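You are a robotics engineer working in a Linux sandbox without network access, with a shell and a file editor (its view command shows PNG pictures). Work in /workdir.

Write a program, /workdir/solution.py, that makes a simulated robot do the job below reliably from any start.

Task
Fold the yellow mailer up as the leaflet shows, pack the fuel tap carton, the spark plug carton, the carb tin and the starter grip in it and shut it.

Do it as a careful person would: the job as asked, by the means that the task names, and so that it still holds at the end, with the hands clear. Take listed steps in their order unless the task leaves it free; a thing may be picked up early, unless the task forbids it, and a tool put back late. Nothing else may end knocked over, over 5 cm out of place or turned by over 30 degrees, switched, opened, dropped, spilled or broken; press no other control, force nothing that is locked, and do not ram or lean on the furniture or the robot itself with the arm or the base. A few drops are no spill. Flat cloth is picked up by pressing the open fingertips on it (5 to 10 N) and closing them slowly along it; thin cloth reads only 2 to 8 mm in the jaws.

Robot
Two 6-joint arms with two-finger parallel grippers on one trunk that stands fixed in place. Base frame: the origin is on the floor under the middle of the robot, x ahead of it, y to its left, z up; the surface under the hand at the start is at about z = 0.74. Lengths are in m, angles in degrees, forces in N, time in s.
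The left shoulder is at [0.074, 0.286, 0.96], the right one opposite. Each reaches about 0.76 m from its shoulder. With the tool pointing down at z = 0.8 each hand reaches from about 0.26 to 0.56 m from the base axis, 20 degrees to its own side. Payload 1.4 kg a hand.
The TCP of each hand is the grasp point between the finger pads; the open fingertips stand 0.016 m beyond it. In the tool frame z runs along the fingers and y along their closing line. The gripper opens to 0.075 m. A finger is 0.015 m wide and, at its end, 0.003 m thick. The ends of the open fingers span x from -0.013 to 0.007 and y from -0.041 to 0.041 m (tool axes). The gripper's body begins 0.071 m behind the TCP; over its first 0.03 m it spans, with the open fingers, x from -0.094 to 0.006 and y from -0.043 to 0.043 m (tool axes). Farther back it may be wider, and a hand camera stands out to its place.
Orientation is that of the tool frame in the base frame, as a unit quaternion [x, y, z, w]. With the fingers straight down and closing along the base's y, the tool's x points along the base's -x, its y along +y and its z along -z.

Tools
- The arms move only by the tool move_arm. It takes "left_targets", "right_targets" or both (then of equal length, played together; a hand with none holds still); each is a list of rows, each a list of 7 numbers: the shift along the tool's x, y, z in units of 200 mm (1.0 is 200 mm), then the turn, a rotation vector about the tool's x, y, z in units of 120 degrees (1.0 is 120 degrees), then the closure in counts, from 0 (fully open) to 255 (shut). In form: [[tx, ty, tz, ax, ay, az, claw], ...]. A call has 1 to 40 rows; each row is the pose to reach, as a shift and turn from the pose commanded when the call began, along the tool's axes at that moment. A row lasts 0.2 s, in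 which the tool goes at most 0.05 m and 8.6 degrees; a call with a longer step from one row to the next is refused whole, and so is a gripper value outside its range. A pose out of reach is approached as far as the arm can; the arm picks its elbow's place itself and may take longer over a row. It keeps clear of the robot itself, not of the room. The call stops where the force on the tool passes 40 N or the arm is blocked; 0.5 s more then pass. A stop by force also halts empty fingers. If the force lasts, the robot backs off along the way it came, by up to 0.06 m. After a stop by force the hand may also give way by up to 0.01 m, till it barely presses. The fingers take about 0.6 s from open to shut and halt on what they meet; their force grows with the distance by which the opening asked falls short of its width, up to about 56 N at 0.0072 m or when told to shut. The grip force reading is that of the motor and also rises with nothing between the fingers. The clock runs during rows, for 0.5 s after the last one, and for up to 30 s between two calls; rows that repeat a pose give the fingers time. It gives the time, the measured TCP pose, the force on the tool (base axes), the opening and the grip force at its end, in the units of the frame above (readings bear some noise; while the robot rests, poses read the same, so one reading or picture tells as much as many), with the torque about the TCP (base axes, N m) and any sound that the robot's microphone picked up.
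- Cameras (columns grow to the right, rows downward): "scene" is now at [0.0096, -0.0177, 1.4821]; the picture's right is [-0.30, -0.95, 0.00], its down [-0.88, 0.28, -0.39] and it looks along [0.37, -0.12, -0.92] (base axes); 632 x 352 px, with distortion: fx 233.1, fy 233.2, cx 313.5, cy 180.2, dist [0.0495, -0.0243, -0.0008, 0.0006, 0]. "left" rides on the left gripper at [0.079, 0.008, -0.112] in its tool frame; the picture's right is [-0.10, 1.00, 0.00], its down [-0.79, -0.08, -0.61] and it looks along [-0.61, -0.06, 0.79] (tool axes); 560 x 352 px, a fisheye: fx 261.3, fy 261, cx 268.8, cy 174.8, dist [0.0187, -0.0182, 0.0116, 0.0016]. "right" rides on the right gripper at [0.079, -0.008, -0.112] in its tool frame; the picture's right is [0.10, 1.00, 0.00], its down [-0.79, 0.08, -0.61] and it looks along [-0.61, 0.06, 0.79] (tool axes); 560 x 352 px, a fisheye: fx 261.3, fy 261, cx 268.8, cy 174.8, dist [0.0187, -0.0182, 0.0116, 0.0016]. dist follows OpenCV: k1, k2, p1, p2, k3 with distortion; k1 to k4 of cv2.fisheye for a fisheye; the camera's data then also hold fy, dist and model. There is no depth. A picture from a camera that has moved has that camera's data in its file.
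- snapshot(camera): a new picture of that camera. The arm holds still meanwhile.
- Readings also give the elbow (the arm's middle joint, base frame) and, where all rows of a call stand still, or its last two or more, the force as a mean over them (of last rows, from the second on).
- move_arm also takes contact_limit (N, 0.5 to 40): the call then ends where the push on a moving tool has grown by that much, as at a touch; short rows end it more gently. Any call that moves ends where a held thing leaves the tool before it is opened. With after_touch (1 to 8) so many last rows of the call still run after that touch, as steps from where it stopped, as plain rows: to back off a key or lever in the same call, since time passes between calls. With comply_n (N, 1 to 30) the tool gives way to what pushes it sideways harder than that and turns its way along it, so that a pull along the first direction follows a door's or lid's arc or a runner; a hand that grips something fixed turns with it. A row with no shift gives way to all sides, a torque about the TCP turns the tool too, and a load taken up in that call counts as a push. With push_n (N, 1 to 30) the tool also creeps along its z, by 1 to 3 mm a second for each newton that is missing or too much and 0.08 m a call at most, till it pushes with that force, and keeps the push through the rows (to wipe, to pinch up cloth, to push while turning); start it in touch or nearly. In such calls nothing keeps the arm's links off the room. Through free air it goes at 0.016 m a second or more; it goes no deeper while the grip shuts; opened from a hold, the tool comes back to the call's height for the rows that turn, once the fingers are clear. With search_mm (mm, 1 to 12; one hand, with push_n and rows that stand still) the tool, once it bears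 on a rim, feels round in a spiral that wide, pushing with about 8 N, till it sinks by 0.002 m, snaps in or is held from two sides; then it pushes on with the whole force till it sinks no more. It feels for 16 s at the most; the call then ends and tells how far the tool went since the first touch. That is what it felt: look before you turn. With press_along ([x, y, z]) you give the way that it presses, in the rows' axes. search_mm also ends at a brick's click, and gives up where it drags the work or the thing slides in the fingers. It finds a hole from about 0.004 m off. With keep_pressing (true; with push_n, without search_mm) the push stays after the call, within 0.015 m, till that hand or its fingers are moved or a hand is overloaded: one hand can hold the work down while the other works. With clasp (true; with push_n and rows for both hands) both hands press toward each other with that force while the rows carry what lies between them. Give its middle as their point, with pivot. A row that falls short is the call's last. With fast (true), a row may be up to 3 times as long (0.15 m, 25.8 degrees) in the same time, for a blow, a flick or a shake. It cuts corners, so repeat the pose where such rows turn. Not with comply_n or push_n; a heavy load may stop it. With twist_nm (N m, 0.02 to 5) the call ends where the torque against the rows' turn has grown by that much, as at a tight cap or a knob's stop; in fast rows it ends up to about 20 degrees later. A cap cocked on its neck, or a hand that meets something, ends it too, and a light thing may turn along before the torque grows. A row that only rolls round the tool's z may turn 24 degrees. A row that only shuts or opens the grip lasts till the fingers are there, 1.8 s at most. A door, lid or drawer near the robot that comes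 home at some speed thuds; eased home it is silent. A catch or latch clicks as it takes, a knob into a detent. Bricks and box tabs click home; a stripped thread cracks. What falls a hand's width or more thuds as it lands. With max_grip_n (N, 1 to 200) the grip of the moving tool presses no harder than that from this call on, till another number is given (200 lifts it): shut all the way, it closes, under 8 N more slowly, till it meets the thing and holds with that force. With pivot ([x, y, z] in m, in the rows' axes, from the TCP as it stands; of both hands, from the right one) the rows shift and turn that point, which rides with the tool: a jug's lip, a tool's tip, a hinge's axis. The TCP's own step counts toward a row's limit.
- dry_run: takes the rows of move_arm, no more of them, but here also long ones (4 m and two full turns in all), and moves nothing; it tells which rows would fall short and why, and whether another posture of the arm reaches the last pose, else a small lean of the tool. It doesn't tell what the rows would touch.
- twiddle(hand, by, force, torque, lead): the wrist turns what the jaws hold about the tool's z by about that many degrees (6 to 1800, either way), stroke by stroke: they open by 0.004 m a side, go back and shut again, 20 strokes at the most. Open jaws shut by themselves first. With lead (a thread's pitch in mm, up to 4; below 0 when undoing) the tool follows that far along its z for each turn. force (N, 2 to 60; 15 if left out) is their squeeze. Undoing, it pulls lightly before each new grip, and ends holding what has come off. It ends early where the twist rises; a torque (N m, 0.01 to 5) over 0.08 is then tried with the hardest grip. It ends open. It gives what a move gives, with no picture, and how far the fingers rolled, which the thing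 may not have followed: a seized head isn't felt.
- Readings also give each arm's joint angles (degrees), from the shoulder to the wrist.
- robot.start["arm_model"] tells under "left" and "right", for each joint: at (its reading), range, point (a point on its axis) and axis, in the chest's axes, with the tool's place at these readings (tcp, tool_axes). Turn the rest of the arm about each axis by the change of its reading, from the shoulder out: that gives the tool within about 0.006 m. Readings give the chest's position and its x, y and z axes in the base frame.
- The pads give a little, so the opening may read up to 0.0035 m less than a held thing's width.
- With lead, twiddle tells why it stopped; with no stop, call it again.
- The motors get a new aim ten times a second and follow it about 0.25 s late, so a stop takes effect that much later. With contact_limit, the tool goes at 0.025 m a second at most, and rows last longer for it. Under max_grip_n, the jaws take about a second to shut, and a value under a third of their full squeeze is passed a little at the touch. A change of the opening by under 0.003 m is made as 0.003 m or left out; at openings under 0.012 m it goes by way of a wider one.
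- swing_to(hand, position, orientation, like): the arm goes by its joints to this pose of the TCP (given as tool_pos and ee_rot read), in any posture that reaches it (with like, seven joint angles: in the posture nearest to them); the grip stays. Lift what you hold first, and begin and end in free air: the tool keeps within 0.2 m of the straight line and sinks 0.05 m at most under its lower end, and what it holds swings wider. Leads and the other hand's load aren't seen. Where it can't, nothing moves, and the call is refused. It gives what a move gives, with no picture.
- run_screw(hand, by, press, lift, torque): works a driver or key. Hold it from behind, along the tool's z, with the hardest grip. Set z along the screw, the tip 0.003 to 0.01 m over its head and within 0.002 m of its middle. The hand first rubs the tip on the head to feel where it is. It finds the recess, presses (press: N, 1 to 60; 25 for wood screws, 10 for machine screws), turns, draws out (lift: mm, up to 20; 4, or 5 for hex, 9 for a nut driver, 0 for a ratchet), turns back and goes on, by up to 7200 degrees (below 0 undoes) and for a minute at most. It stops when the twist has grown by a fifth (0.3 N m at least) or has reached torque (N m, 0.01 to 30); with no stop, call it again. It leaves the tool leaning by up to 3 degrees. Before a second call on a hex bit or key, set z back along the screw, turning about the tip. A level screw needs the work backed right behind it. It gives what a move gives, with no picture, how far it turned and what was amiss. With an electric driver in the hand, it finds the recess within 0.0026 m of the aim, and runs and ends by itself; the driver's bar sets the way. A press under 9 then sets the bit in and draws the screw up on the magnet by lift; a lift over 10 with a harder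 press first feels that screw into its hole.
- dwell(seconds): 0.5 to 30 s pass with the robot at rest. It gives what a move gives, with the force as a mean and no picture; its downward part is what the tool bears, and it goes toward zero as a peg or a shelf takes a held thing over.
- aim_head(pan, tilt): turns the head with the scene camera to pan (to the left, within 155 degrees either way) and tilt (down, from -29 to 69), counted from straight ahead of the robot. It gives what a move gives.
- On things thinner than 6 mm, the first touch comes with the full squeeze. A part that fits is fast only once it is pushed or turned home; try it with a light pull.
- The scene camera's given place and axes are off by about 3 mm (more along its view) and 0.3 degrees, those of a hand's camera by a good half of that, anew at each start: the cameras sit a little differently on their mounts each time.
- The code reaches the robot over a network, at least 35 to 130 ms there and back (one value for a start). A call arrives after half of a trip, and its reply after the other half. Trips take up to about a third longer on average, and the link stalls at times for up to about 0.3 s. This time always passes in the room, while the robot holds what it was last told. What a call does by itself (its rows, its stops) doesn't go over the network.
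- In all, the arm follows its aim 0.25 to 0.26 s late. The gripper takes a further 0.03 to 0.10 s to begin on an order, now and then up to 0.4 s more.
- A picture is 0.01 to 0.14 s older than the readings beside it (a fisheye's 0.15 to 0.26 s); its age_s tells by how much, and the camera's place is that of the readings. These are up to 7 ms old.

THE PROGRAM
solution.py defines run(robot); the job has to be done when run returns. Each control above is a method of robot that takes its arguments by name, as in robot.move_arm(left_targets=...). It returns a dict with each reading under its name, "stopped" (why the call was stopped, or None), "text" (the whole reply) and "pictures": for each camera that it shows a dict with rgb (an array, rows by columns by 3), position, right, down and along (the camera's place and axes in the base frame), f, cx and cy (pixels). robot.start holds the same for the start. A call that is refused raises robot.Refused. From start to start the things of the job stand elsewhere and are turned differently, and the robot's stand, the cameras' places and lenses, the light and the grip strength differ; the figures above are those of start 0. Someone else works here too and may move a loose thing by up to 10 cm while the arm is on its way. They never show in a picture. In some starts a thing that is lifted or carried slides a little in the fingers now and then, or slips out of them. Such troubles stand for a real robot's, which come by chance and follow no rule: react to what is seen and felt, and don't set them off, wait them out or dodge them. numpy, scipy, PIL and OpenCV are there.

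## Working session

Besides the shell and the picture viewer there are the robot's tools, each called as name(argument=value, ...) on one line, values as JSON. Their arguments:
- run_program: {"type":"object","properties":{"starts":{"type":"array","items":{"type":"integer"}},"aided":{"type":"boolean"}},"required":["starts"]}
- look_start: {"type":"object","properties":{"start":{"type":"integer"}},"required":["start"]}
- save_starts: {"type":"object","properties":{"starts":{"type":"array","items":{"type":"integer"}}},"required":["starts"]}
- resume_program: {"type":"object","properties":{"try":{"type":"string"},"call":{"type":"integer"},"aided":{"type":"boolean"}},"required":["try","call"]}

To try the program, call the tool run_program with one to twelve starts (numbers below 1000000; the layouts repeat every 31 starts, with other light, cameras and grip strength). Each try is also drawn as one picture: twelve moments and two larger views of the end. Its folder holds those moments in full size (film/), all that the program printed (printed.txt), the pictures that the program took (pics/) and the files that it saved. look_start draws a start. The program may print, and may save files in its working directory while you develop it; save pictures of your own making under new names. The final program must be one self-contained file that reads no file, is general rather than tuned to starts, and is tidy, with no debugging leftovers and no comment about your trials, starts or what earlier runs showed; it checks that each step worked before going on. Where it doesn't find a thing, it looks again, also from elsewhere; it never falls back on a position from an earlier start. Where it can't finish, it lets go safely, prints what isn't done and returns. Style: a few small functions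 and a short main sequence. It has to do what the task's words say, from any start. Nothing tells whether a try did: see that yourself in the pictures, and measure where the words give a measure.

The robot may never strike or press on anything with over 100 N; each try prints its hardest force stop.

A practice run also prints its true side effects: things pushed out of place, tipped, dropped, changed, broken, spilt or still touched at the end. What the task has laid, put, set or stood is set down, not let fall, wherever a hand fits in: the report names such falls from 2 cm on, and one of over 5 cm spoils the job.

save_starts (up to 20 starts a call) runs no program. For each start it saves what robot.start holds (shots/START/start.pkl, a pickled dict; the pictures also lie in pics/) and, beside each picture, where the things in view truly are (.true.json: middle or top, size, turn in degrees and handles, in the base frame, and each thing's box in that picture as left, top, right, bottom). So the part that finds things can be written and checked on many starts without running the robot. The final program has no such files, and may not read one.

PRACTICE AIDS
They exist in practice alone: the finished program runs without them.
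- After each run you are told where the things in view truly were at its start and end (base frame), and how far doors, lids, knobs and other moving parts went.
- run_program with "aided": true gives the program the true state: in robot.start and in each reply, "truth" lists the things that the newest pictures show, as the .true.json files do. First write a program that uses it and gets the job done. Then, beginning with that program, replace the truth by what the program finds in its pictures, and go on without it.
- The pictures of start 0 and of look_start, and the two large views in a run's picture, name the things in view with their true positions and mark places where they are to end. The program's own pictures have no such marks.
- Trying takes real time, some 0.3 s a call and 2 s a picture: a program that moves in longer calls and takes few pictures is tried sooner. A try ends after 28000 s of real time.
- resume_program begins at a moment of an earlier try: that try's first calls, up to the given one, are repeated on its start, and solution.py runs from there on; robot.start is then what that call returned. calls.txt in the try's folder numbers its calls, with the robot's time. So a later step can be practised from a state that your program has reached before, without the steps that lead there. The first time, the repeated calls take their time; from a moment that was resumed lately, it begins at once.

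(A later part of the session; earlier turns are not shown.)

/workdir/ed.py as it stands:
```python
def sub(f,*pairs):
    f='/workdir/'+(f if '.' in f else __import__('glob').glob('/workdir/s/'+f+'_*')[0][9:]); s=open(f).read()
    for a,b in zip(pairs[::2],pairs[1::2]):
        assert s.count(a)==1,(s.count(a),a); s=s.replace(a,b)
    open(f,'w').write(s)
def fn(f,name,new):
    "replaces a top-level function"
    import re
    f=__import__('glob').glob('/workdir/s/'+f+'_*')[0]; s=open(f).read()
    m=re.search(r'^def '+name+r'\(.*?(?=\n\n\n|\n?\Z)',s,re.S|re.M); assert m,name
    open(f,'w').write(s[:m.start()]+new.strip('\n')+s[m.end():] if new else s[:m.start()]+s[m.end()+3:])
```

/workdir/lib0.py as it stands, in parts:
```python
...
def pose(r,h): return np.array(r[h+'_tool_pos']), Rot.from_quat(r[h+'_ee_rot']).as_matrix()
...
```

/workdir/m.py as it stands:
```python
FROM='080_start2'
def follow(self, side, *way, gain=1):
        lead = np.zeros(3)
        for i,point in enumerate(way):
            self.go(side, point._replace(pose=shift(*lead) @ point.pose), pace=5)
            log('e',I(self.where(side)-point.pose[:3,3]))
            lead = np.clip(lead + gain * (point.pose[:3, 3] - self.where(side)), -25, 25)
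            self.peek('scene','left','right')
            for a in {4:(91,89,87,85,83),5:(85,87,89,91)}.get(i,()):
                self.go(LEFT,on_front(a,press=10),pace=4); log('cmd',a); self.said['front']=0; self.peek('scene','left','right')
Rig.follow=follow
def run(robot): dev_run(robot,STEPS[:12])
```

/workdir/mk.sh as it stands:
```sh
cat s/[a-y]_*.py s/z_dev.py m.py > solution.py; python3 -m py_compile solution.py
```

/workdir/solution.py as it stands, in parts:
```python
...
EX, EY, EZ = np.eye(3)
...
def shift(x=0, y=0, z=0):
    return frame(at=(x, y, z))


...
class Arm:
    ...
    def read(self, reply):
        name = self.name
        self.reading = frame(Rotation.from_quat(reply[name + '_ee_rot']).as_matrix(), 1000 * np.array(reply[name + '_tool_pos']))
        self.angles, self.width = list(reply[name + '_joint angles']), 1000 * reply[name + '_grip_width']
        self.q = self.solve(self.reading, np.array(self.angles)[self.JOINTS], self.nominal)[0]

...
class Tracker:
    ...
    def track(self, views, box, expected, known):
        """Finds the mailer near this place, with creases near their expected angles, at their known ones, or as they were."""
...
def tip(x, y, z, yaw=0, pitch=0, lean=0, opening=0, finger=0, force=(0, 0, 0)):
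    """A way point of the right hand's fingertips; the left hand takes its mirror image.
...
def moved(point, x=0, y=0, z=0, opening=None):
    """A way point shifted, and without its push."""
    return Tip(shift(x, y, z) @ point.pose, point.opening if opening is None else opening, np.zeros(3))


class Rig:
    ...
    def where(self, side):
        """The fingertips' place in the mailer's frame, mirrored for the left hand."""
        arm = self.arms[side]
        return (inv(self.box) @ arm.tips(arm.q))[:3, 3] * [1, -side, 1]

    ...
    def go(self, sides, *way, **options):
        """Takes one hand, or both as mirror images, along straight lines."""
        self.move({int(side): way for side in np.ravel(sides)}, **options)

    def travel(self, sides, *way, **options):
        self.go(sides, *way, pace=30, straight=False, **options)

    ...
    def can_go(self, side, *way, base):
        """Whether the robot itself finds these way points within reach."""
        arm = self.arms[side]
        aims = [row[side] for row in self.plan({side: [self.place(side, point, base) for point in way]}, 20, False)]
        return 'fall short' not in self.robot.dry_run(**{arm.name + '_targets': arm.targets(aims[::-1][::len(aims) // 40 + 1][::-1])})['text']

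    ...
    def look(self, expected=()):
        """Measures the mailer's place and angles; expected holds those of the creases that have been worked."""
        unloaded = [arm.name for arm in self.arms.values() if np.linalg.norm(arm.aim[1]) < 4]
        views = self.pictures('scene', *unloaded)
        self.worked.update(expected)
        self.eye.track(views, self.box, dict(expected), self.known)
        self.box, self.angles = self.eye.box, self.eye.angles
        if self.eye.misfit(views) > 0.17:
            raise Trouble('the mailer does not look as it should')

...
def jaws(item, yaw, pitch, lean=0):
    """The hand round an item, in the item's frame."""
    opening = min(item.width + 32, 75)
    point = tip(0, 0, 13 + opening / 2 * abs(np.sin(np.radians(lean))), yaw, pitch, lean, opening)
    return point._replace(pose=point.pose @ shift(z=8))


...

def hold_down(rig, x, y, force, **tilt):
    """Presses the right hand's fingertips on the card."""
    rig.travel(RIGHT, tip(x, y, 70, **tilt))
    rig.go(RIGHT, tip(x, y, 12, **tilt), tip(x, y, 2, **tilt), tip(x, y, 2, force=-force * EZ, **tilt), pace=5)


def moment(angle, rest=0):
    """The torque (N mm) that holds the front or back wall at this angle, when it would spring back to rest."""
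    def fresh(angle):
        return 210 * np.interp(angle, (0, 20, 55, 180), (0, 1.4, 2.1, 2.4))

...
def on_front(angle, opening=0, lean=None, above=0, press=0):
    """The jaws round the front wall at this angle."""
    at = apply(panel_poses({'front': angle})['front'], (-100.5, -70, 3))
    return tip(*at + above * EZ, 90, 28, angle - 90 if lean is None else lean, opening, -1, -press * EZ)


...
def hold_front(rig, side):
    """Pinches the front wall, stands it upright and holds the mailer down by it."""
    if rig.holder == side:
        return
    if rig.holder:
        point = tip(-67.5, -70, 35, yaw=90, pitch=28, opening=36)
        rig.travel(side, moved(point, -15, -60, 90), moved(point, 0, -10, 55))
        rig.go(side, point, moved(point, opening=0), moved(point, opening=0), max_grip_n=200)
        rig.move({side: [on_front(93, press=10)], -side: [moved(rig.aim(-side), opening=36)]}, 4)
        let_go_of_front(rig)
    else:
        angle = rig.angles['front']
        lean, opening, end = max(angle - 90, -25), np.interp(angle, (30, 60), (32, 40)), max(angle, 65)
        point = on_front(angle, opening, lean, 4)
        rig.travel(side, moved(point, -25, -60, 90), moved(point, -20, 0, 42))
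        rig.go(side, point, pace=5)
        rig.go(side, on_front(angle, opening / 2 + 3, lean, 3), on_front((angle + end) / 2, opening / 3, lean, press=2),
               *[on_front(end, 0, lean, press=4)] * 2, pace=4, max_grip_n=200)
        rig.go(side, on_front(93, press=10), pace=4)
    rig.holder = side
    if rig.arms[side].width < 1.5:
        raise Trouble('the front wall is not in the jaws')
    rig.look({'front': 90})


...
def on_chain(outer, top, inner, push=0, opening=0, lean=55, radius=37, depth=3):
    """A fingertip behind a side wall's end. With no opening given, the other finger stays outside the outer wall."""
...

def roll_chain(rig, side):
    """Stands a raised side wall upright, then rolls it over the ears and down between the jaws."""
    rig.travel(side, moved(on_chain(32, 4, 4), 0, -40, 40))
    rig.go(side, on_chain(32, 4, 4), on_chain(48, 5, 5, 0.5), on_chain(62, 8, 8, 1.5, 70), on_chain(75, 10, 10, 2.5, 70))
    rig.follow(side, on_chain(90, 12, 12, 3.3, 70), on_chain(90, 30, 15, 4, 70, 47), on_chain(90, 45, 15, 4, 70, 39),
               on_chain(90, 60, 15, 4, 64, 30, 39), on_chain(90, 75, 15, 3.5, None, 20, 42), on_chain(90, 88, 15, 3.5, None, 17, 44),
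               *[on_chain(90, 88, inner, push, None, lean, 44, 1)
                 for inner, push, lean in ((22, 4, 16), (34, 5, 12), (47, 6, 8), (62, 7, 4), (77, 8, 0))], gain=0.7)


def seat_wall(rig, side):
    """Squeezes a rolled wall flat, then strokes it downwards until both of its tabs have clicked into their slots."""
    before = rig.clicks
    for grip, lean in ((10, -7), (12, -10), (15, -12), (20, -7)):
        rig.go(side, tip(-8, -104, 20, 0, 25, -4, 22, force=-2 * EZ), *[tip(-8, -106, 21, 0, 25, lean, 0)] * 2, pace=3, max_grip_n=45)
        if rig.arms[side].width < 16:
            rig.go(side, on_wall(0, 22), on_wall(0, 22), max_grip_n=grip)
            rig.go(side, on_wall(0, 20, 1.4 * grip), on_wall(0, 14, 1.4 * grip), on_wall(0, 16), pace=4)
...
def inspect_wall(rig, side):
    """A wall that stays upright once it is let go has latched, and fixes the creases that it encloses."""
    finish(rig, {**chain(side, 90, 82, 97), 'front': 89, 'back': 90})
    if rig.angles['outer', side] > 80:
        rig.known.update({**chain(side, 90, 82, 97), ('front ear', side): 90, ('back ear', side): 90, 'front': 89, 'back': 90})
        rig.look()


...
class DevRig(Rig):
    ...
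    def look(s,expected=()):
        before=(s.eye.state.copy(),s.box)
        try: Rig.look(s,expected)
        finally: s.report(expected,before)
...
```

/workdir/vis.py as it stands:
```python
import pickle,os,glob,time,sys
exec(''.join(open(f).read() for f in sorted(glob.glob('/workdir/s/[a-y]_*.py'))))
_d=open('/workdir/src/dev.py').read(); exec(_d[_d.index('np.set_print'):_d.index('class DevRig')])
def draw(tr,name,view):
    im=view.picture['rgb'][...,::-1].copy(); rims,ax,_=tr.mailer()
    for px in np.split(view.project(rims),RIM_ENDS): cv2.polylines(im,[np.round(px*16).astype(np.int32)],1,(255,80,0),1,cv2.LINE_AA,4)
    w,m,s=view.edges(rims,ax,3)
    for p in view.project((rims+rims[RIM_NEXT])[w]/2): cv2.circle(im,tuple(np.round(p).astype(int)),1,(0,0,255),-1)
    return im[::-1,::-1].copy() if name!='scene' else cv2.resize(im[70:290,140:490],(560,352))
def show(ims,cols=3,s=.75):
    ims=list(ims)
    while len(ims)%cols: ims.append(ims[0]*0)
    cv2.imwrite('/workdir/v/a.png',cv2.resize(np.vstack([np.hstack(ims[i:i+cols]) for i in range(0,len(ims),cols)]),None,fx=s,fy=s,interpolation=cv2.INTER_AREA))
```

```bash
cd /workdir; cat s/z_dev.py; cat ls.sh lp.sh lg.sh lv.sh; cat items.py; cat dry.py; cat ed.py
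```

```text
import pickle,glob,os,time
_LOG=open('log.txt','w')
def log(*a): _LOG.write(' '.join(map(str,a))+'\n'); _LOG.flush()
np.set_printoptions(precision=1,suppress=True,linewidth=200)
TN={'front wall':'front','back wall':'back','lid':'lid','tuck flap':'tuck'}
for _n,_s in SIDE.items():
    for _a,_b in (('front ear','front ear'),('back ear','back ear'),('outer wall','outer'),('wall top','top'),('inner wall','inner'),('lid wing','wing')): TN[_n+' '+_a]=(_b,_s)
def sh(n): return n if isinstance(n,str) else 'LR'[n[1]<0]+{'front ear':'Fe','back ear':'Be'}.get(n[0],n[0][0])
def I(v): return '['+' '.join(str(int(round(x))) for x in v)+']'
class Count:
    def __init__(s,r,n=0): s.r=r; s.n=n; s.start=r.start; s.Refused=r.Refused; s.t=0; s.truth={}; s.keep=[]
    def __getattr__(s,k):
        def f(**kw):
            s.n+=1
            try: r=getattr(s.r,k)(**kw)
            except s.Refused as e: log('   REFUSED',k,str(e)[:150]); raise
            if k=='swing_to': log('  . swing',s.n,round(r['time']-s.t,1),r['stopped'] or '')
            s.t=r.get('time',s.t); s.last=r
            if k=='snapshot':
                for t in r.get('truth',()): s.truth[t['name']]=t
            for l in r.get('text','').split('\n'):
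                if any(w in l for w in ('click','thud','crack','out of reach','as far as','left the tool')): log('   TEXT',s.n,l[-110:])
            return r
        return f
def true_state(truth):
    T={t['name'][14:]:t for t in truth if t['name'].startswith('yellow mailer')}
    ang={TN[n]:t['now'] for n,t in T.items() if n in TN}
    def incl(n):
        a=np.array(T[n]['axis']); a*=np.sign(a[2]) or 1; r=np.degrees(np.arctan2(a[2],np.hypot(*a[:2])*np.sign(a[0]))); return 0 if r>178 else r
    if '' in T and T['']['tilt']<3:
        for n in T:
            if 'back ear' in n and 'back' not in ang: ang['back']=incl(n)
            if 'front ear' in n and 'front' not in ang: ang['front']=180-incl(n) if incl(n)>1 else 0
        for n in T:
            if 'wing' in n and 'back' in ang and 'lid' not in ang: ang['lid']=incl(n)-ang['back']
    box=None
    if '' in T: t=T['']; box=on_table(1000*t['centre'][0],1000*t['centre'][1],t['yaw']+90)
    return box,ang,T
PICS=[]; FROM=''
class DevRig(Rig):
    gauge=None; said={}; verbose=True
    def move(s,ways,pace=8,base=None,straight=True,**kw):
        try: Rig.move(s,ways,pace,base,straight,**kw)
        except Trouble as e:
            log('STOP',s.robot.n,str(e)[:300],*[(I(s.where(k)),round(s.arms[k].width,1)) for k in ways]); raise
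        if straight and s.verbose:
            for side,w in ways.items():
                a=s.arms[side]; T=s.place(side,w[-1],base).pose; m=[1,-side,1]
                log('  .',s.robot.n,'LR'[side<0],I(w[-1].pose[:3,3]),'e',I((a.tips(a.q)-T)[:3,3]@s.box[:3,:3]*m),'w',round(a.width))
    def play(s,rows,**kw):
        near=np.array([999.,999,999])
        for row in rows[::2]+rows[-1:]:
            O=[a.outline(a.nominal(row.get(k,a.aim)[0]),row.get(k,a.aim)[2]) for k,a in s.arms.items()]; B=np.vstack(O)
            near=np.minimum(near,(apart(*O),off_stand(B),999 if s.room is None else (s.clearance(B)-B[:,3]).min()))
        if near.min()<8: log('   near',s.robot.n,I(near))
        return Rig.play(s,rows,**kw)
    def pictures(s,*cams):
        s.robot.truth={}; V=Rig.pictures(s,*cams); s.V=V; return V
    def look(s,expected=()):
        before=(s.eye.state.copy(),s.box)
        try: Rig.look(s,expected)
        finally: s.report(expected,before)
    def report(s,expected=(),before=None):
        box,ang,T=true_state(s.robot.truth.values()); o=''
        if box is not None:
            if s.gauge is None: s.gauge=s.box@inv(box); log('gauge',place_of(s.box)-place_of(box))
            o='err'+I(place_of(inv(s.gauge@box)@s.box))+(f" tilt{T['']['tilt']}" if T['']['tilt']>1 else '')
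        w=[f"{sh(n)}={a:.0f}"+(f"/{ang[n]:.0f}" if n in ang else '') for n,a in s.angles.items() if n in dict(expected) or abs(a-ang.get(n,a))>5 or abs(s.said.get(n,0)-ang.get(n,a))>3]
        s.said={n:ang.get(n,a) for n,a in s.angles.items()}
        log(f' look{len(PICS)} c{s.robot.n}',I(place_of(s.box)),o,f'mis{s.eye.misfit(s.V):.2f}',*w)
        PICS.append(dict(pics={n:pack_pic(v.picture) for n,v in s.V.items()},poses={n:v.pose for n,v in s.V.items()},truth=list(s.robot.truth.values()),q={k:a.q for k,a in s.arms.items()},before=before,expected=dict(expected),state=s.eye.state.copy()))
    def peek(s,*cams):
        s.pictures(*cams); box,ang,T=true_state(s.robot.truth.values())
        log(' peek c%d'%s.robot.n,'' if box is None else 'box'+I(place_of(inv(s.box)@s.gauge@box))+f" tilt{T['']['tilt']}",*[f'{sh(n)}={a:.0f}' for n,a in ang.items() if abs(a-s.said.get(n,0))>1.2]); s.said.update(ang)
def pack_pic(p): return {**p,'rgb':cv2.imencode('.png',p['rgb'])[1]}
_spot=spot
def spot(item,views,points):
    f,p=_spot(item,views,points); t=RIG.robot.truth.get(item.name); o=''
    if t and p is not None:
        e=place_of(inv((RIG.gauge if RIG.gauge is not None else np.eye(4))@on_table(1000*t['centre'][0],1000*t['centre'][1],t['yaw']))@p); e[2]=(e[2]+90)%180-90; o='err'+I(e)
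    log(' spot',RIG.robot.n,item.name[:5],f'{f:.2f}','' if p is None else I(place_of(p)),o); return f,p
_cg=choose_grasp
def choose_grasp(rig,item):
    r=_cg(rig,item)
    if r[1][1:]!=(15,0) or r[1][0]%180 and item is not TIN: log(' grasp',r)
    return r
def dump(rig):
    d={k:v for k,v in rig.__dict__.items() if k not in('robot','arms','V','eye','places')}
    return pickle.loads(pickle.dumps(dict(t=rig.robot.t,n=rig.robot.n,rig=d,places={i.name:p for i,p in rig.places.items()},state=rig.eye.state,cov=rig.eye.cov,arms={k:a.__dict__ for k,a in rig.arms.items()})))
def load(S,cls):
    rig=cls.__new__(cls); rig.__dict__.update(S['rig']); rig.arms={}
    if 'known' not in S['rig']: rig.known={**chain(1,90,82,97),**chain(-1,90,82,97),'front':89,'back':90,**{(e,k):90 for e in ('front ear','back ear') for k in BOTH}} if S['stage']>13 else {}
    if 'worked' not in S['rig']:
        rig.worked={n for n,a in rig.angles.items() if a>10}; rig.load=None
        if S['stage']>13: S['stage']+=1
    for k,d in S['arms'].items(): rig.arms[k]=a=Arm.__new__(Arm); a.__dict__.update(d)
    rig.eye=Tracker(rig.arms.values()); rig.eye.state[:]=S['state']; rig.eye.cov=S['cov']; rig.places={i:S['places'][i.name] for i in ITEMS if i.name in S['places']}
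    return rig
def dev_run(robot,stages):
    global RIG
    if 'arm_model' in robot.start and robot.start['time']<0.01: rig=DevRig(Count(robot)); first=0
    else:
        S=min([s for f in sorted(glob.glob('/workdir/runs/%s*/st.pkl'%FROM))[::-1] for s in pickle.load(open(f,'rb'))],key=lambda s:abs(s['t']-robot.start['time'])); log('resume dt',S['t']-robot.start['time'])
        rig=load(S,DevRig); rig.robot=Count(robot,S['n']); first=S['stage']
    RIG=rig; states=[]
    try:
        for i,(goal,check,actions) in list(enumerate(stages))[first:]:
            def chk(rig):
                ok=check(rig)
                if not ok: log(' CHECK FAILED')
                return ok
            if not carry_out(rig,chk,actions): raise Trouble(goal)
            rig.wait()
            log(f'== {i} {goal} c{rig.robot.n} t{rig.robot.t:.0f}')
            states.append(dict(dump(rig),stage=i+1))
    except Trouble as e: log('TROUBLE',e); rig.robot.snapshot(camera='scene')
    except Exception:
        import traceback; log('TROUBLE CRASH'); log(traceback.format_exc()[-700:])
    finally:
        pickle.dump(states,open('st.pkl','wb')); pickle.dump(PICS,open('pics.pkl','wb'))
def print(*a): log(' SAY',*a)
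_survey=survey
def survey2(rig): _survey(rig); rig.report(); log('edge',round(rig.edge),'work',I(place_of(work_place(rig))))
STEPS[0]=step('survey',always,survey2)
# ls.sh RUNPREFIX: only the troubles of each run
for d in $(ls -d /workdir/runs/$1*); do echo "## $(basename $d): $(awk '/^== /{s=$2+1; t=$NF} /SAY|FAILED|TROUBLE|REFUSED|thud|crack|as far as|Error/{printf "[%d]%s |",s,substr($0,1,110)} END{print " last",s-1,t}' $d/log.txt | tr -s ' ' | cut -c1-${2:-700})"; done
# lp.sh RUN [max]: the whole log in compact form
tr -s ' ' < $(ls -d /workdir/runs/$1*|tail -1)/log.txt | grep -v "${3:-zzzz}" | sed 's/^ \. //; s/ e \[/e[/; s/; the commanded pose is now the measured one//; s/ tilt0//; s/peek c[0-9]* /P /' | tr '\n' '|' | cut -c1-${2:-6000}; echo
# lg.sh RUNPREFIX [FROMSTEP] [v]: logs without (with) the move lines
for d in $(ls -d /workdir/runs/$1*); do echo "#### $(basename $d)"; 
awk -v from="${2:-0}" 'BEGIN{on=(from==0)} /^== /{if(!seen && $2>=from) on=1; seen=1} on{print} /^== /{if($2+1>=from) on=1}' $d/log.txt | { if [ -n "$3" ]; then cat; else grep -v '^  \.\|^ spot\|^ grasp'; fi; } | sed 's/; the commanded pose is now the measured one//; s/(the readings are from after the stop)//; s/err\[-*[0-2] -*[0-2] -*[01]\]//; s/mis0.0[0-7]//; s/array//' | cut -c1-300 | awk '/^==|^TROUBLE/{print " "$1,$2,$(NF-1),$NF; next}{printf "%s |",$0}' | tr -s ' '; tail -5 $d/printed.txt 2>/dev/null; done
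# lv.sh RUN STEP [maxchars]: all log lines of that step
sed -n "/^== $(($2-1)) /,/^== $2 /p" $(ls -d /workdir/runs/$1 /workdir/runs/$1* 2>/dev/null|sort|head -1)/log.txt | sed 's/; the commanded pose is now the measured one//; s/(the readings are from after the stop)//; s/array//; s/^  \. //; s/ e \[/e[/' | grep -v '^==' | tr -s ' ' | tr '\n' '|' | cut -c1-${3:-3000}; echo
"items.py RUN: true item places in the box frame at each look"
exec(open('vis.py').read())
for d in sorted(glob.glob(f'runs/{sys.argv[1]}*')):
  P=pickle.load(open(d+'/pics.pkl','rb')); last={}; print(d)
  box=None
  for i,p in enumerate(P):
    T={t['name']:t for t in p['truth']}
    if 'yellow mailer' in T: t=T['yellow mailer']; box=on_table(1000*t['centre'][0],1000*t['centre'][1],t['yaw']+90)
    for it in ITEMS:
        if it.name in T:
            t=T[it.name]; q=apply(inv(box),1000*np.array(t['centre']))
            if abs(q[0])<70 and abs(q[1])<110 and np.linalg.norm(q-last.get(it.name,0))>2:
                last[it.name]=q; print(' ',i,it.name,q.round(),round((t['yaw']-place_of(box)[2])%180),'tilt',t.get('tilt'))
"dry.py RUN STATE_STAGE FROM TO [v] [code=..]: plays the stages without the robot and prints clearances"
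import sys,pickle,glob,os
os.makedirs('/tmp/dry',exist_ok=True)
src=''.join(open(f).read() for f in sorted(glob.glob('s/*.py'))+['m.py'])
chk=open('chk.py').read(); chk=chk[chk.index('def hand'):chk.index('st=pickle')]
SS=[(d.split('/')[1],[s for s in pickle.load(open(d,'rb')) if s['stage']==int(sys.argv[2])]) for d in sorted(glob.glob(f'runs/{sys.argv[1]}*/st.pkl'))]
os.chdir('/tmp/dry'); exec(src+chk); del print
V='v' in sys.argv
class Fake:
    n=0
    def __getattr__(s,k): return lambda **kw:{}
class Dry(Rig):
    robot=Fake()
    def wait(s,*a): pass
    def look(s,e=()): s.angles.update(dict(e))
    def peek(s,*a): pass
    def play(s,rows,**kw):
        worst={}; near=np.array([999.,999,999,999])
        for i,row in enumerate(rows):
            if i%2 and i<len(rows)-1: continue
            O=[a.outline(a.actual(row.get(k,a.aim)[0]),row.get(k,a.aim)[2]) for k,a in s.arms.items()]; B=np.vstack(O)
            near=np.minimum(near,(apart(*O),off_stand(B),(s.clearance(B)-B[:,3]).min(),min(np.abs(row[k][0][:,None]-s.arms[k].range).min() for k in row)))
            for side,(q,f,op) in row.items() if V else ():
                P,kind=hand(op,6); P=apply(inv(s.box)@s.arms[side].actual(q)[0],P)
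                B=s.arms[side].outline(s.arms[side].actual(q),op)[32:]; C=apply(inv(s.box),B[:,:3])
                for n,pose in panel_poses(s.angles).items():
                    d=pdist(apply(inv(pose),P),PANELS[n][3]); d2=(pdist(apply(inv(pose),C),PANELS[n][3])-B[:,3]).min()
                    v=(d.min(),kind[d.argmin()][0]) if d.min()<d2 else (d2,'w')
                    key='LR'[side<0]+':'+sh(n)
                    if v[0]<worst.get(key,(99,))[0]: worst[key]=(*v,i)
        for side,aim in rows[-1].items(): s.arms[side].set_aim(aim); s.arms[side].q=aim[0]; s.arms[side].width=max(aim[2],20)
        s.near=np.minimum(s.near,near)
        w=[f'{k}={v[0]:.0f}{v[1]}@{v[2]}' for k,v in sorted(worst.items(),key=lambda t:t[1][0]) if v[0]<(5 if v[1]=='f' else 12)]
        if V and (w or near.min()<8): print(' ',*['LR'[k<0]+I(s.where(k)) for k in rows[-1]],len(rows),f'near{I(near)}' if near.min()<8 else '',*w)
def holds(*a): return True
def sight(rig,side,item): return rig.places[item]
for name,S in SS:
    if not S: continue
    rig=load(S[0],Dry); print('####',name,I(place_of(rig.box)))
    for a in sys.argv[5:]:
        if '=' in a: exec(a)
    for i,(goal,_,acts) in list(enumerate(STEPS))[int(sys.argv[3]):int(sys.argv[4])]:
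        rig.near=np.full(4,999.)
        if V: print('==',i,goal)
        try: [f(rig,*a) for f,*a in acts]
        except Trouble as e: print(' ',i,goal,'TROUBLE',e); rig.holder=None; rig.park()
        if (rig.near<(15,15,15,4)).any(): print(' ',i,goal,'arms,stand,leaflet,limit',I(rig.near))
def sub(f,*pairs):
    f='/workdir/'+(f if '.' in f else __import__('glob').glob('/workdir/s/'+f+'_*')[0][9:]); s=open(f).read()
    for a,b in zip(pairs[::2],pairs[1::2]):
        assert s.count(a)==1,(s.count(a),a); s=s.replace(a,b)
    open(f,'w').write(s)
def fn(f,name,new):
    "replaces a top-level function"
    import re
    f=__import__('glob').glob('/workdir/s/'+f+'_*')[0]; s=open(f).read()
    m=re.search(r'^def '+name+r'\(.*?(?=\n\n\n|\n?\Z)',s,re.S|re.M); assert m,name
    open(f,'w').write(s[:m.start()]+new.strip('\n')+s[m.end():] if new else s[:m.start()]+s[m.end()+3:])
```

```bash
cd /workdir; ls runs | tail -20; sed -n '/^== 3 /,$p' runs/080_start11/log.txt | cut -c1-330 | head -30; for d in runs/080_*; do echo $d $(sed -n '/^== 3 /,/^== 4 /p' $d/log.txt | grep -E 'look|near' | cut -c1-40 | tr '\n' '|'); done
```

```text
075_start0
076_start0
077_start0
078_start14
079_start14
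080_start1
080_start10
080_start11
080_start12
080_start13
080_start15
080_start2
080_start3
080_start5
080_start7
080_start8
080_start9
081_start2
082_start2
083_start2
== 3 crease the back wall c174 t296
  . 177 L [336 -196 3] e [1 -3 -1] w 0
  . 177 R [356 -193 3] e [0 -2 -2] w 0
  . 178 L [308 -196 3] e [-1 -3 -1] w 0
  . 178 R [328 -193 3] e [-6 -3 -1] w 0
  . 179 L [308 -196 60] e [-1 -1 -2] w 0
  . 179 R [328 -193 60] e [-1 -2 -3] w 0
 look6 c185 [323 1 2] err[0 0 1] mis0.01
   TEXT 187  as far as the arm can: row 28 (row 28: the arm would meet the robot's body; short by 0.003 m and 1.0 degrees)
  . swing 188 0.7 
  . swing 189 0.9 
STOP 189 the arm stopped: out of reach ('[-16 28 8]', 0.0)
 SAY the arm stopped: out of reach
  . 190 L [28 -297 228] e [-2 -1 -2] w 0
  . 191 R [-42 5 80] e [1 -2 -3] w 0
 look7 c196 [323 2 2] err[0 0 1] mis0.01 front=30/29 back=23/23 lid=-2 LBe=36/33
   TEXT 198  as far as the arm can: row 29 (row 29: the arm would meet the robot's body; short by 0.006 m and 1.0 degrees)
  . swing 199 0.8 
  . swing 200 0.8 
STOP 200 the arm stopped: out of reach ('[-18 27 7]', 0.0)
 SAY the arm stopped: out of reach
  . 201 L [29 -297 230] e [-1 0 -2] w 0
  . 202 R [-42 5 79] e [0 -3 -2] w 0
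 look8 c207 [323 2 2] err[-1 -1 0] mis0.01 front=30/29 back=22/23 lid=-1 LBe=35/33
   TEXT 209  as far as the arm can: row 29 (row 29: the arm would meet the robot's body; short by 0.003 m and 1.0 degrees)
  . swing 210 0.7 
  . swing 211 0.9 
STOP 211 the arm stopped: out of reach ('[-18 30 7]', 0.0)
 SAY the arm stopped: out of reach
  . 212 L [27 -296 230] e [0 -1 -3] w 0
runs/080_start1 look7 c216 [328 -21 5] err[-1 0 1] mis0| look8 c236 [329 -24 2] err[-1 0 1] mis0|
runs/080_start10 look7 c214 [322 11 -1] err[0 -1 0] mis0| look8 c234 [323 8 -4] err[-1 0 0] mis0.|
runs/080_start11 look6 c185 [323 1 2] err[0 0 1] mis0.01| look7 c196 [323 2 2] err[0 0 1] mis0.01| look8 c207 [323 2 2] err[-1 -1 0] mis0.| look9 c218 [324 3 2] err[-1 0 0] mis0.0|
runs/080_start12 look6 c170 [321 -2 -2] err[0 0 -1] mis0| look7 c190 [322 -5 -4] err[0 1 0] mis0.|
runs/080_start13 look8 c218 [320 74 15] err[-1 -1 0] mis| look9 c238 [321 71 11] err[0 -1 0] mis0|
runs/080_start15 look6 c187 [324 -3 4] err[0 1 0] mis0.0| look7 c207 [325 -6 2] err[0 1 0] mis0.0|
runs/080_start2 look6 c185 [322 -21 1] err[0 1 0] mis0.| look7 c205 [324 -25 -2] err[0 0 0] mis0|
runs/080_start3 look6 c172 [320 2 -4] err[1 1 -1] mis0.| look7 c192 [320 -1 -6] err[1 1 -1] mis0|
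runs/080_start5 look7 c181 [321 80 -1] err[1 -1 0] mis0| look8 c201 [321 77 -4] err[0 -1 0] mis0|
runs/080_start7 look7 c200 [321 -3 0] err[-2 0 0] mis0.| look8 c220 [322 -6 -3] err[-3 1 1] mis0|
runs/080_start8 look7 c197 [322 -3 2] err[0 0 0] mis0.0| look8 c217 [323 -7 -2] err[0 0 0] mis0.|
runs/080_start9 look7 c196 [321 0 -1] err[-1 -1 0] mis0| look8 c216 [321 -3 -3] err[-1 -1 0] mis|
```

```bash
cd /workdir; python3 items.py 080 2>&1 | cut -c1-100 | head -90
```

```text
runs/080_start1
  28 fuel tap carton [ 18. -41.  14.] 91 tilt 0
  28 carb tin [-31. -48.  12.] 90 tilt 0
  28 starter grip [19. 36. 12.] 90 tilt 0
  28 spark plug carton [-26.  28.  14.] 90 tilt 0
  29 carb tin [-30. -50.  12.] 90 tilt 0
runs/080_start10
runs/080_start11
runs/080_start12
  26 fuel tap carton [ 18. -40.  14.] 93 tilt 0
  26 carb tin [-31. -49.  12.] 90 tilt 0
  26 starter grip [19. 38. 12.] 94 tilt 0
  26 spark plug carton [-26.  29.  14.] 90 tilt 0
runs/080_start13
  29 fuel tap carton [ 16. -44.  14.] 88 tilt 0
  29 carb tin [-32. -50.  12.] 142 tilt 0
  29 starter grip [20. 36. 12.] 91 tilt 0
  29 spark plug carton [-27.  26.  14.] 89 tilt 0
  30 spark plug carton [-29.  26.  14.] 90 tilt 0
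  35 fuel tap carton [ 17. -42.  14.] 89 tilt 0
runs/080_start15
  26 fuel tap carton [ 16. -40.  14.] 88 tilt 0
  26 carb tin [-33. -49.  12.] 130 tilt 0
  26 starter grip [19. 37. 12.] 89 tilt 0
  26 spark plug carton [-26.  28.  14.] 89 tilt 0
  27 fuel tap carton [ 14. -40.  14.] 87 tilt 0
  27 carb tin [-36. -48.  12.] 129 tilt 0
  27 spark plug carton [-28.  28.  14.] 89 tilt 0
  29 starter grip [16. 37. 12.] 89 tilt 0
runs/080_start2
runs/080_start3
  27 fuel tap carton [ 18. -43.  14.] 90 tilt 0
  27 carb tin [-31. -49.  12.] 23 tilt 0
  27 starter grip [19. 39. 12.] 90 tilt 0
  27 spark plug carton [-25.  31.  14.] 90 tilt 0
  28 fuel tap carton [ 15. -43.  14.] 89 tilt 0
  28 carb tin [-34. -49.  12.] 22 tilt 0
  31 starter grip [17. 38. 12.] 91 tilt 0
  31 spark plug carton [-27.  30.  14.] 91 tilt 0
runs/080_start5
  28 fuel tap carton [ 18. -41.  14.] 92 tilt 0
  28 carb tin [-30. -49.  12.] 0 tilt 0
  28 starter grip [18. 37. 12.] 89 tilt 0
  28 spark plug carton [-26.  30.  14.] 90 tilt 0
  33 carb tin [-32. -50.  12.] 0 tilt 0
  33 spark plug carton [-28.  28.  14.] 90 tilt 0
runs/080_start7
  27 fuel tap carton [ 14. -42.  14.] 92 tilt 0
  27 carb tin [-34. -51.  12.] 129 tilt 0
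  27 starter grip [19. 37. 12.] 90 tilt 0
  27 spark plug carton [-27.  28.  14.] 90 tilt 0
  31 carb tin [-35. -48.  12.] 128 tilt 0
  31 spark plug carton [-26.  30.  14.] 90 tilt 0
  33 spark plug carton [-28.  29.  14.] 90 tilt 0
runs/080_start8
  28 fuel tap carton [ 18. -43.  14.] 92 tilt 0
  28 carb tin [-30. -50.  12.] 140 tilt 0
  28 starter grip [20. 41. 12.] 92 tilt 0
  28 spark plug carton [-26.  31.  14.] 91 tilt 0
  29 fuel tap carton [ 15. -42.  14.] 92 tilt 0
  29 carb tin [-33. -48.  12.] 139 tilt 0
  29 starter grip [18. 42. 12.] 91 tilt 0
  29 spark plug carton [-29.  33.  14.] 90 tilt 0
runs/080_start9
  27 fuel tap carton [ 17. -44.  14.] 91 tilt 0
  27 carb tin [-31. -51.  12.] 121 tilt 0
  27 starter grip [18. 39. 12.] 90 tilt 0
  27 spark plug carton [-27.  31.  14.] 89 tilt 0
  33 carb tin [-32. -49.  12.] 119 tilt 0
```

```bash
cd /workdir
python3 - <<'E'
from ed import *
sub('e','''    def follow(self, side, *way, gain=1):
        """Takes a hand through way points, sending it on each time by as much as it has trailed them."""
        lead = np.zeros(3)
        for point in way:
            self.go(side, point._replace(pose=shift(*lead) @ point.pose), pace=5)
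            lead = np.clip(lead + gain * (point.pose[:3, 3] - self.where(side)), -25, 25)
''','''    def follow(self, side, *way, gain=1, lead=(0, 0, 0)):
        """Takes a hand through way points, sending it on each time by as much as it has trailed them; gives that lead."""
        for point in way:
            self.go(side, point._replace(pose=shift(*lead) @ point.pose), pace=5)
            lead = np.clip(lead + gain * (point.pose[:3, 3] - self.where(side)), -25, 25)
        return lead
''','''        self.eye.track(views, self.box, dict(expected), self.known)
''','''        self.eye.track(views, self.box, dict(expected), {**self.known, 'front': 91} if self.holder else self.known)
''')
sub('h',"""    rig.look({'front': 90})
""","""    rig.look()
""")
fn('h','roll_chain','''
def roll_chain(rig, side):
    """Stands a raised side wall upright, then rolls it over the ears and down between the jaws."""
    def lean_front(angle):
        if rig.holder:
            rig.go(rig.holder, on_front(angle, press=10), pace=4)

    rig.travel(side, moved(on_chain(32, 4, 4), 0, -40, 40))
    rig.go(side, on_chain(32, 4, 4), on_chain(48, 5, 5, 0.5), on_chain(62, 8, 8, 1.5, 70), on_chain(75, 10, 10, 2.5, 70))
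    lead = rig.follow(side, on_chain(90, 12, 12, 3.3, 70), on_chain(90, 30, 15, 4, 70, 47), on_chain(90, 45, 15, 4, 70, 39), gain=0.7)
    lean_front(86)
    lead = rig.follow(side, on_chain(90, 60, 15, 4, 64, 30, 39), on_chain(90, 75, 15, 3.5, None, 20, 42),
                      on_chain(90, 88, 15, 3.5, None, 17, 44), gain=0.7, lead=lead)
    lean_front(90)
    rig.follow(side, *[on_chain(90, 88, inner, push, None, lean, 44, 1)
                       for inner, push, lean in ((22, 4, 16), (34, 5, 12), (47, 6, 8), (62, 7, 4), (77, 8, 0))], gain=0.7, lead=lead)
''')
fn('g','hold_down','''
def hold_down(rig, x, y, force, **tilt):
    """Presses the right hand's fingertips on the card: at this spot, or as much farther out as the robot's body asks."""
    def point(out, z, push=0):
        return tip(x + out, y, z, force=-push * EZ, **tilt)

    out = next((out for out in (0, 6, 12, 18) if rig.can_go(RIGHT, point(out, 70), point(out - 3, 2, force), base=rig.box)), 0)
    rig.travel(RIGHT, point(out, 70))
    rig.go(RIGHT, point(out, 12), point(out, 2), point(out, 2, force), pace=5)
''')
E
echo 'def run(robot): dev_run(robot,STEPS)' > m.py; sh mk.sh; python3 -c "import ast;ast.parse(open('solution.py').read())"
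```

```text
(no output)
```

run_program(starts=[2,10,11,0,4,6,14,16,17,18,19,20], aided=true)

```text
start 2: the program ran to its end; ended at 1252 s after 581 calls; force stops 0; side effects: none; picture: runs/084_start2/film.png
truly, at the start (base frame, m): yellow mailer middle [0.373, -0.084, 0.741], turned -84.0 degrees; fuel tap carton middle [0.281, -0.361, 0.751], turned 70.0 degrees; yellow mailer inside top [0.377, -0.084, 0.743], turned -84.0 degrees; spark plug carton middle [0.504, 0.267, 0.751], turned 80.0 degrees; carb tin middle [0.51, -0.311, 0.749], turned -6.0 degrees; starter grip middle [0.5, 0.134, 0.749], turned -55.0 degrees; yellow mailer left wall top middle [0.354, 0.09, 0.741], turned to 0.0 degrees (shut 90.0, open 0.0); yellow mailer left inner wall middle [0.351, 0.124, 0.741], turned to 0.0 degrees (shut 90.0, open 0.0); yellow mailer right front ear middle [0.292, -0.229, 0.741], turned to -0.0 degrees (shut 90.0, open 0.0); yellow mailer left outer wall middle [0.358, 0.055, 0.741], turned to 0.0 degrees (shut 90.0, open 0.0); yellow mailer right outer wall middle [0.389, -0.223, 0.741], turned to 0.0 degrees (shut 90.0, open 0.0); yellow mailer right wall top middle [0.392, -0.258, 0.741], turned to 0.0 degrees (shut 90.0, open 0.0); yellow mailer left front ear middle [0.262, 0.039, 0.741], turned to -0.0 degrees (shut 90.0, open 0.0); yellow mailer right inner wall middle [0.396, -0.292, 0.741], turned to 0.0 degrees (shut 90.0, open 0.0); yellow mailer front wall middle [0.276, -0.095, 0.741], turned to 0.0 degrees (shut 90.0, open 0.0); yellow mailer left back ear middle [0.455, 0.06, 0.741], turned to 0.0 degrees (shut 90.0, open 0.0)
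truly, at the end (base frame, m): yellow mailer right wall top middle [0.413, -0.107, 0.805], turned to 83.7 degrees (shut 90.0, open 0.0); yellow mailer left wall top middle [0.405, 0.103, 0.805], turned to 82.7 degrees (shut 90.0, open 0.0); yellow mailer right outer wall middle [0.413, -0.111, 0.773], turned to 89.6 degrees (shut 90.0, open 0.0); yellow mailer right lid wing middle [0.412, -0.096, 0.779], turned to 96.5 degrees (shut 90.0, open 0.0); yellow mailer left outer wall middle [0.405, 0.106, 0.773], turned to 89.6 degrees (shut 90.0, open 0.0); yellow mailer left lid wing middle [0.405, 0.091, 0.779], turned to 98.2 degrees (shut 90.0, open 0.0); yellow mailer right inner wall middle [0.413, -0.104, 0.774], turned to 95.6 degrees (shut 90.0, open 0.0); yellow mailer left inner wall middle [0.405, 0.099, 0.774], turned to 96.6 degrees (shut 90.0, open 0.0); yellow mailer lid middle [0.409, -0.002, 0.802], turned to 91.1 degrees (shut 90.0, open 0.0); yellow mailer back wall middle [0.475, 0.0, 0.773], turned to 91.0 degrees (shut 90.0, open 0.0); yellow mailer front wall middle [0.342, -0.005, 0.773], turned to 89.4 degrees (shut 90.0, open 0.0); mailer leaflet middle [0.693, -0.466, 0.873], turned -100.0 degrees
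truly, parts that move: yellow mailer left wall top turns from 90 (shut) to 0 (open) degrees: 0 at the start, -0.2 to 99.3 on the way, 82.7 at the end; yellow mailer left inner wall turns from 90 (shut) to 0 (open) degrees: 0 at the start, 0 to 109.1 on the way, 96.6 at the end; yellow mailer right front ear turns from 90 (shut) to 0 (open) degrees: -0 at the start, -0 to 172 on the way, 89.6 at the end; yellow mailer left outer wall turns from 90 (shut) to 0 (open) degrees: 0 at the start, -6 to 90.5 on the way, 89.6 at the end; yellow mailer right outer wall turns from 90 (shut) to 0 (open) degrees: 0 at the start, 0 to 90.8 on the way, 89.6 at the end; yellow mailer right wall top turns from 90 (shut) to 0 (open) degrees: 0 at the start, -0.7 to 99 on the way, 83.7 at the end; yellow mailer left front ear turns from 90 (shut) to 0 (open) degrees: -0 at the start, -0 to 170.6 on the way, 89.6 at the end; yellow mailer right inner wall turns from 90 (shut) to 0 (open) degrees: 0 at the start, 0 to 109.9 on the way, 95.6 at the end

start 10: the program ran to its end; ended at 1301 s after 631 calls; force stops 0; side effects: none; picture: runs/084_start10/film.png
truly, at the start (base frame, m): yellow mailer middle [0.432, 0.056, 0.741], turned -97.0 degrees; fuel tap carton middle [0.48, -0.39, 0.751], turned 64.0 degrees; yellow mailer inside top [0.436, 0.056, 0.743], turned -97.0 degrees; spark plug carton middle [0.29, 0.252, 0.751], turned 82.0 degrees; carb tin middle [0.57, -0.251, 0.749], turned -8.0 degrees; starter grip middle [0.578, 0.271, 0.749], turned -131.0 degrees; yellow mailer right front ear middle [0.319, -0.065, 0.741], turned to -0.0 degrees (shut 90.0, open 0.0); yellow mailer right wall top middle [0.41, -0.117, 0.741], turned to 0.0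 degrees (shut 90.0, open 0.0); yellow mailer right outer wall middle [0.415, -0.082, 0.741], turned to 0.0 degrees (shut 90.0, open 0.0); yellow mailer right inner wall middle [0.406, -0.151, 0.741], turned to 0.0 degrees (shut 90.0, open 0.0); yellow mailer left front ear middle [0.353, 0.202, 0.741], turned to -0.0 degrees (shut 90.0, open 0.0); yellow mailer front wall middle [0.335, 0.069, 0.741], turned to 0.0 degrees (shut 90.0, open 0.0); yellow mailer left outer wall middle [0.45, 0.195, 0.741], turned to 0.0 degrees (shut 90.0, open 0.0); yellow mailer right back ear middle [0.511, -0.089, 0.741], turned to 0.0 degrees (shut 90.0, open 0.0); yellow mailer left wall top middle [0.454, 0.23, 0.741], turned to 0.0 degrees (shut 90.0, open 0.0); yellow mailer left inner wall middle [0.458, 0.264, 0.741], turned to 0.0 degrees (shut 90.0, open 0.0)
truly, at the end (base frame, m): yellow mailer left wall top middle [0.412, 0.102, 0.805], turned to 82.1 degrees (shut 90.0, open 0.0); yellow mailer right wall top middle [0.41, -0.108, 0.805], turned to 84.6 degrees (shut 90.0, open 0.0); yellow mailer left outer wall middle [0.412, 0.106, 0.773], turned to 89.6 degrees (shut 90.0, open 0.0); yellow mailer left lid wing middle [0.412, 0.092, 0.779], turned to 96.5 degrees (shut 90.0, open 0.0); yellow mailer right outer wall middle [0.41, -0.111, 0.773], turned to 89.6 degrees (shut 90.0, open 0.0); yellow mailer right lid wing middle [0.41, -0.096, 0.779], turned to 98.9 degrees (shut 90.0, open 0.0); yellow mailer left inner wall middle [0.412, 0.099, 0.774], turned to 97.2 degrees (shut 90.0, open 0.0); yellow mailer right inner wall middle [0.41, -0.104, 0.774], turned to 94.7 degrees (shut 90.0, open 0.0); yellow mailer lid middle [0.411, -0.003, 0.802], turned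 to 91.0 degrees (shut 90.0, open 0.0); yellow mailer back wall middle [0.477, -0.003, 0.773], turned to 91.1 degrees (shut 90.0, open 0.0); yellow mailer front wall middle [0.344, -0.002, 0.773], turned to 89.3 degrees (shut 90.0, open 0.0); mailer leaflet middle [0.769, -0.359, 0.873], turned -92.0 degrees
truly, parts that move: yellow mailer right front ear turns from 90 (shut) to 0 (open) degrees: -0 at the start, -0 to 170.2 on the way, 89.6 at the end; yellow mailer right wall top turns from 90 (shut) to 0 (open) degrees: 0 at the start, -0.7 to 99.1 on the way, 84.6 at the end; yellow mailer right outer wall turns from 90 (shut) to 0 (open) degrees: 0 at the start, 0 to 90.7 on the way, 89.6 at the end; yellow mailer right inner wall turns from 90 (shut) to 0 (open) degrees: 0 at the start, 0 to 105.9 on the way, 94.7 at the end; yellow mailer left front ear turns from 90 (shut) to 0 (open) degrees: -0 at the start, -0 to 171.4 on the way, 89.6 at the end; yellow mailer front wall turns from 90 (shut) to 0 (open) degrees: 0 at the start, 0 to 92.1 on the way, 89.3 at the end; yellow mailer left outer wall turns from 90 (shut) to 0 (open) degrees: 0 at the start, -7.2 to 90.6 on the way, 89.6 at the end; yellow mailer right back ear turns from 90 (shut) to 0 (open) degrees: 0 at the start, -27.8 to 156.9 on the way, 89.6 at the end

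start 11: the program ran to its end; ended at 1278 s after 596 calls; force stops 0; side effects: none; picture: runs/084_start11/film.png
truly, at the start (base frame, m): yellow mailer middle [0.345, 0.024, 0.741], turned -77.0 degrees; fuel tap carton middle [0.437, -0.342, 0.751], turned -16.0 degrees; yellow mailer inside top [0.349, 0.025, 0.743], turned -77.0 degrees; spark plug carton middle [0.505, 0.365, 0.751], turned -81.0 degrees; carb tin middle [0.587, -0.229, 0.749], turned 9.0 degrees; starter grip middle [0.351, 0.366, 0.749], turned -139.0 degrees; yellow mailer right front ear middle [0.281, -0.129, 0.741], turned to -0.0 degrees (shut 90.0, open 0.0); yellow mailer left outer wall middle [0.315, 0.16, 0.741], turned to 0.0 degrees (shut 90.0, open 0.0); yellow mailer left wall top middle [0.307, 0.194, 0.741], turned to 0.0 degrees (shut 90.0, open 0.0); yellow mailer left back ear middle [0.41, 0.177, 0.741], turned to 0.0 degrees (shut 90.0, open 0.0); yellow mailer left inner wall middle [0.299, 0.228, 0.741], turned to 0.0 degrees (shut 90.0, open 0.0); yellow mailer right outer wall middle [0.376, -0.113, 0.741], turned to 0.0 degrees (shut 90.0, open 0.0); yellow mailer right wall top middle [0.384, -0.147, 0.741], turned to 0.0 degrees (shut 90.0, open 0.0); yellow mailer right inner wall middle [0.392, -0.18, 0.741], turned to 0.0 degrees (shut 90.0, open 0.0); yellow mailer left front ear middle [0.221, 0.134, 0.741], turned to -0.0 degrees (shut 90.0, open 0.0); yellow mailer front wall middle [0.25, 0.002, 0.741], turned to 0.0 degrees (shut 90.0, open 0.0)
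truly, at the end (base frame, m): yellow mailer right wall top middle [0.409, -0.111, 0.805], turned to 83.7 degrees (shut 90.0, open 0.0); yellow mailer left wall top middle [0.407, 0.1, 0.805], turned to 81.8 degrees (shut 90.0, open 0.0); yellow mailer right lid wing middle [0.409, -0.1, 0.779], turned to 94.9 degrees (shut 90.0, open 0.0); yellow mailer right outer wall middle [0.409, -0.114, 0.773], turned to 89.6 degrees (shut 90.0, open 0.0); yellow mailer left outer wall middle [0.407, 0.103, 0.773], turned to 89.6 degrees (shut 90.0, open 0.0); yellow mailer left lid wing middle [0.407, 0.089, 0.779], turned to 95.6 degrees (shut 90.0, open 0.0); yellow mailer right inner wall middle [0.409, -0.107, 0.774], turned to 95.6 degrees (shut 90.0, open 0.0); yellow mailer left inner wall middle [0.408, 0.096, 0.774], turned to 97.5 degrees (shut 90.0, open 0.0); yellow mailer lid middle [0.409, -0.005, 0.802], turned to 90.9 degrees (shut 90.0, open 0.0); yellow mailer back wall middle [0.474, -0.005, 0.773], turned to 91.1 degrees (shut 90.0, open 0.0); yellow mailer front wall middle [0.342, -0.006, 0.773], turned to 89.3 degrees (shut 90.0, open 0.0); mailer leaflet middle [0.756, -0.36, 0.873], turned -82.0 degrees
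truly, parts that move: yellow mailer right front ear turns from 90 (shut) to 0 (open) degrees: -0 at the start, -0 to 172 on the way, 89.6 at the end; yellow mailer left outer wall turns from 90 (shut) to 0 (open) degrees: 0 at the start, -7.1 to 90.4 on the way, 89.6 at the end; yellow mailer left wall top turns from 90 (shut) to 0 (open) degrees: 0 at the start, -0.2 to 99.5 on the way, 81.8 at the end; yellow mailer left back ear turns from 90 (shut) to 0 (open) degrees: 0 at the start, -27.9 to 154.2 on the way, 89.6 at the end; yellow mailer left inner wall turns from 90 (shut) to 0 (open) degrees: 0 at the start, 0 to 110 on the way, 97.5 at the end; yellow mailer right outer wall turns from 90 (shut) to 0 (open) degrees: 0 at the start, -0.1 to 90.8 on the way, 89.6 at the end; yellow mailer right wall top turns from 90 (shut) to 0 (open) degrees: 0 at the start, -0.7 to 99.1 on the way, 83.7 at the end; yellow mailer right inner wall turns from 90 (shut) to 0 (open) degrees: 0 at the start, 0 to 109.7 on the way, 95.6 at the end

start 0: the program ran to its end; ended at 1326 s after 619 calls; force stops 0; side effects: none; picture: runs/084_start0/film.png
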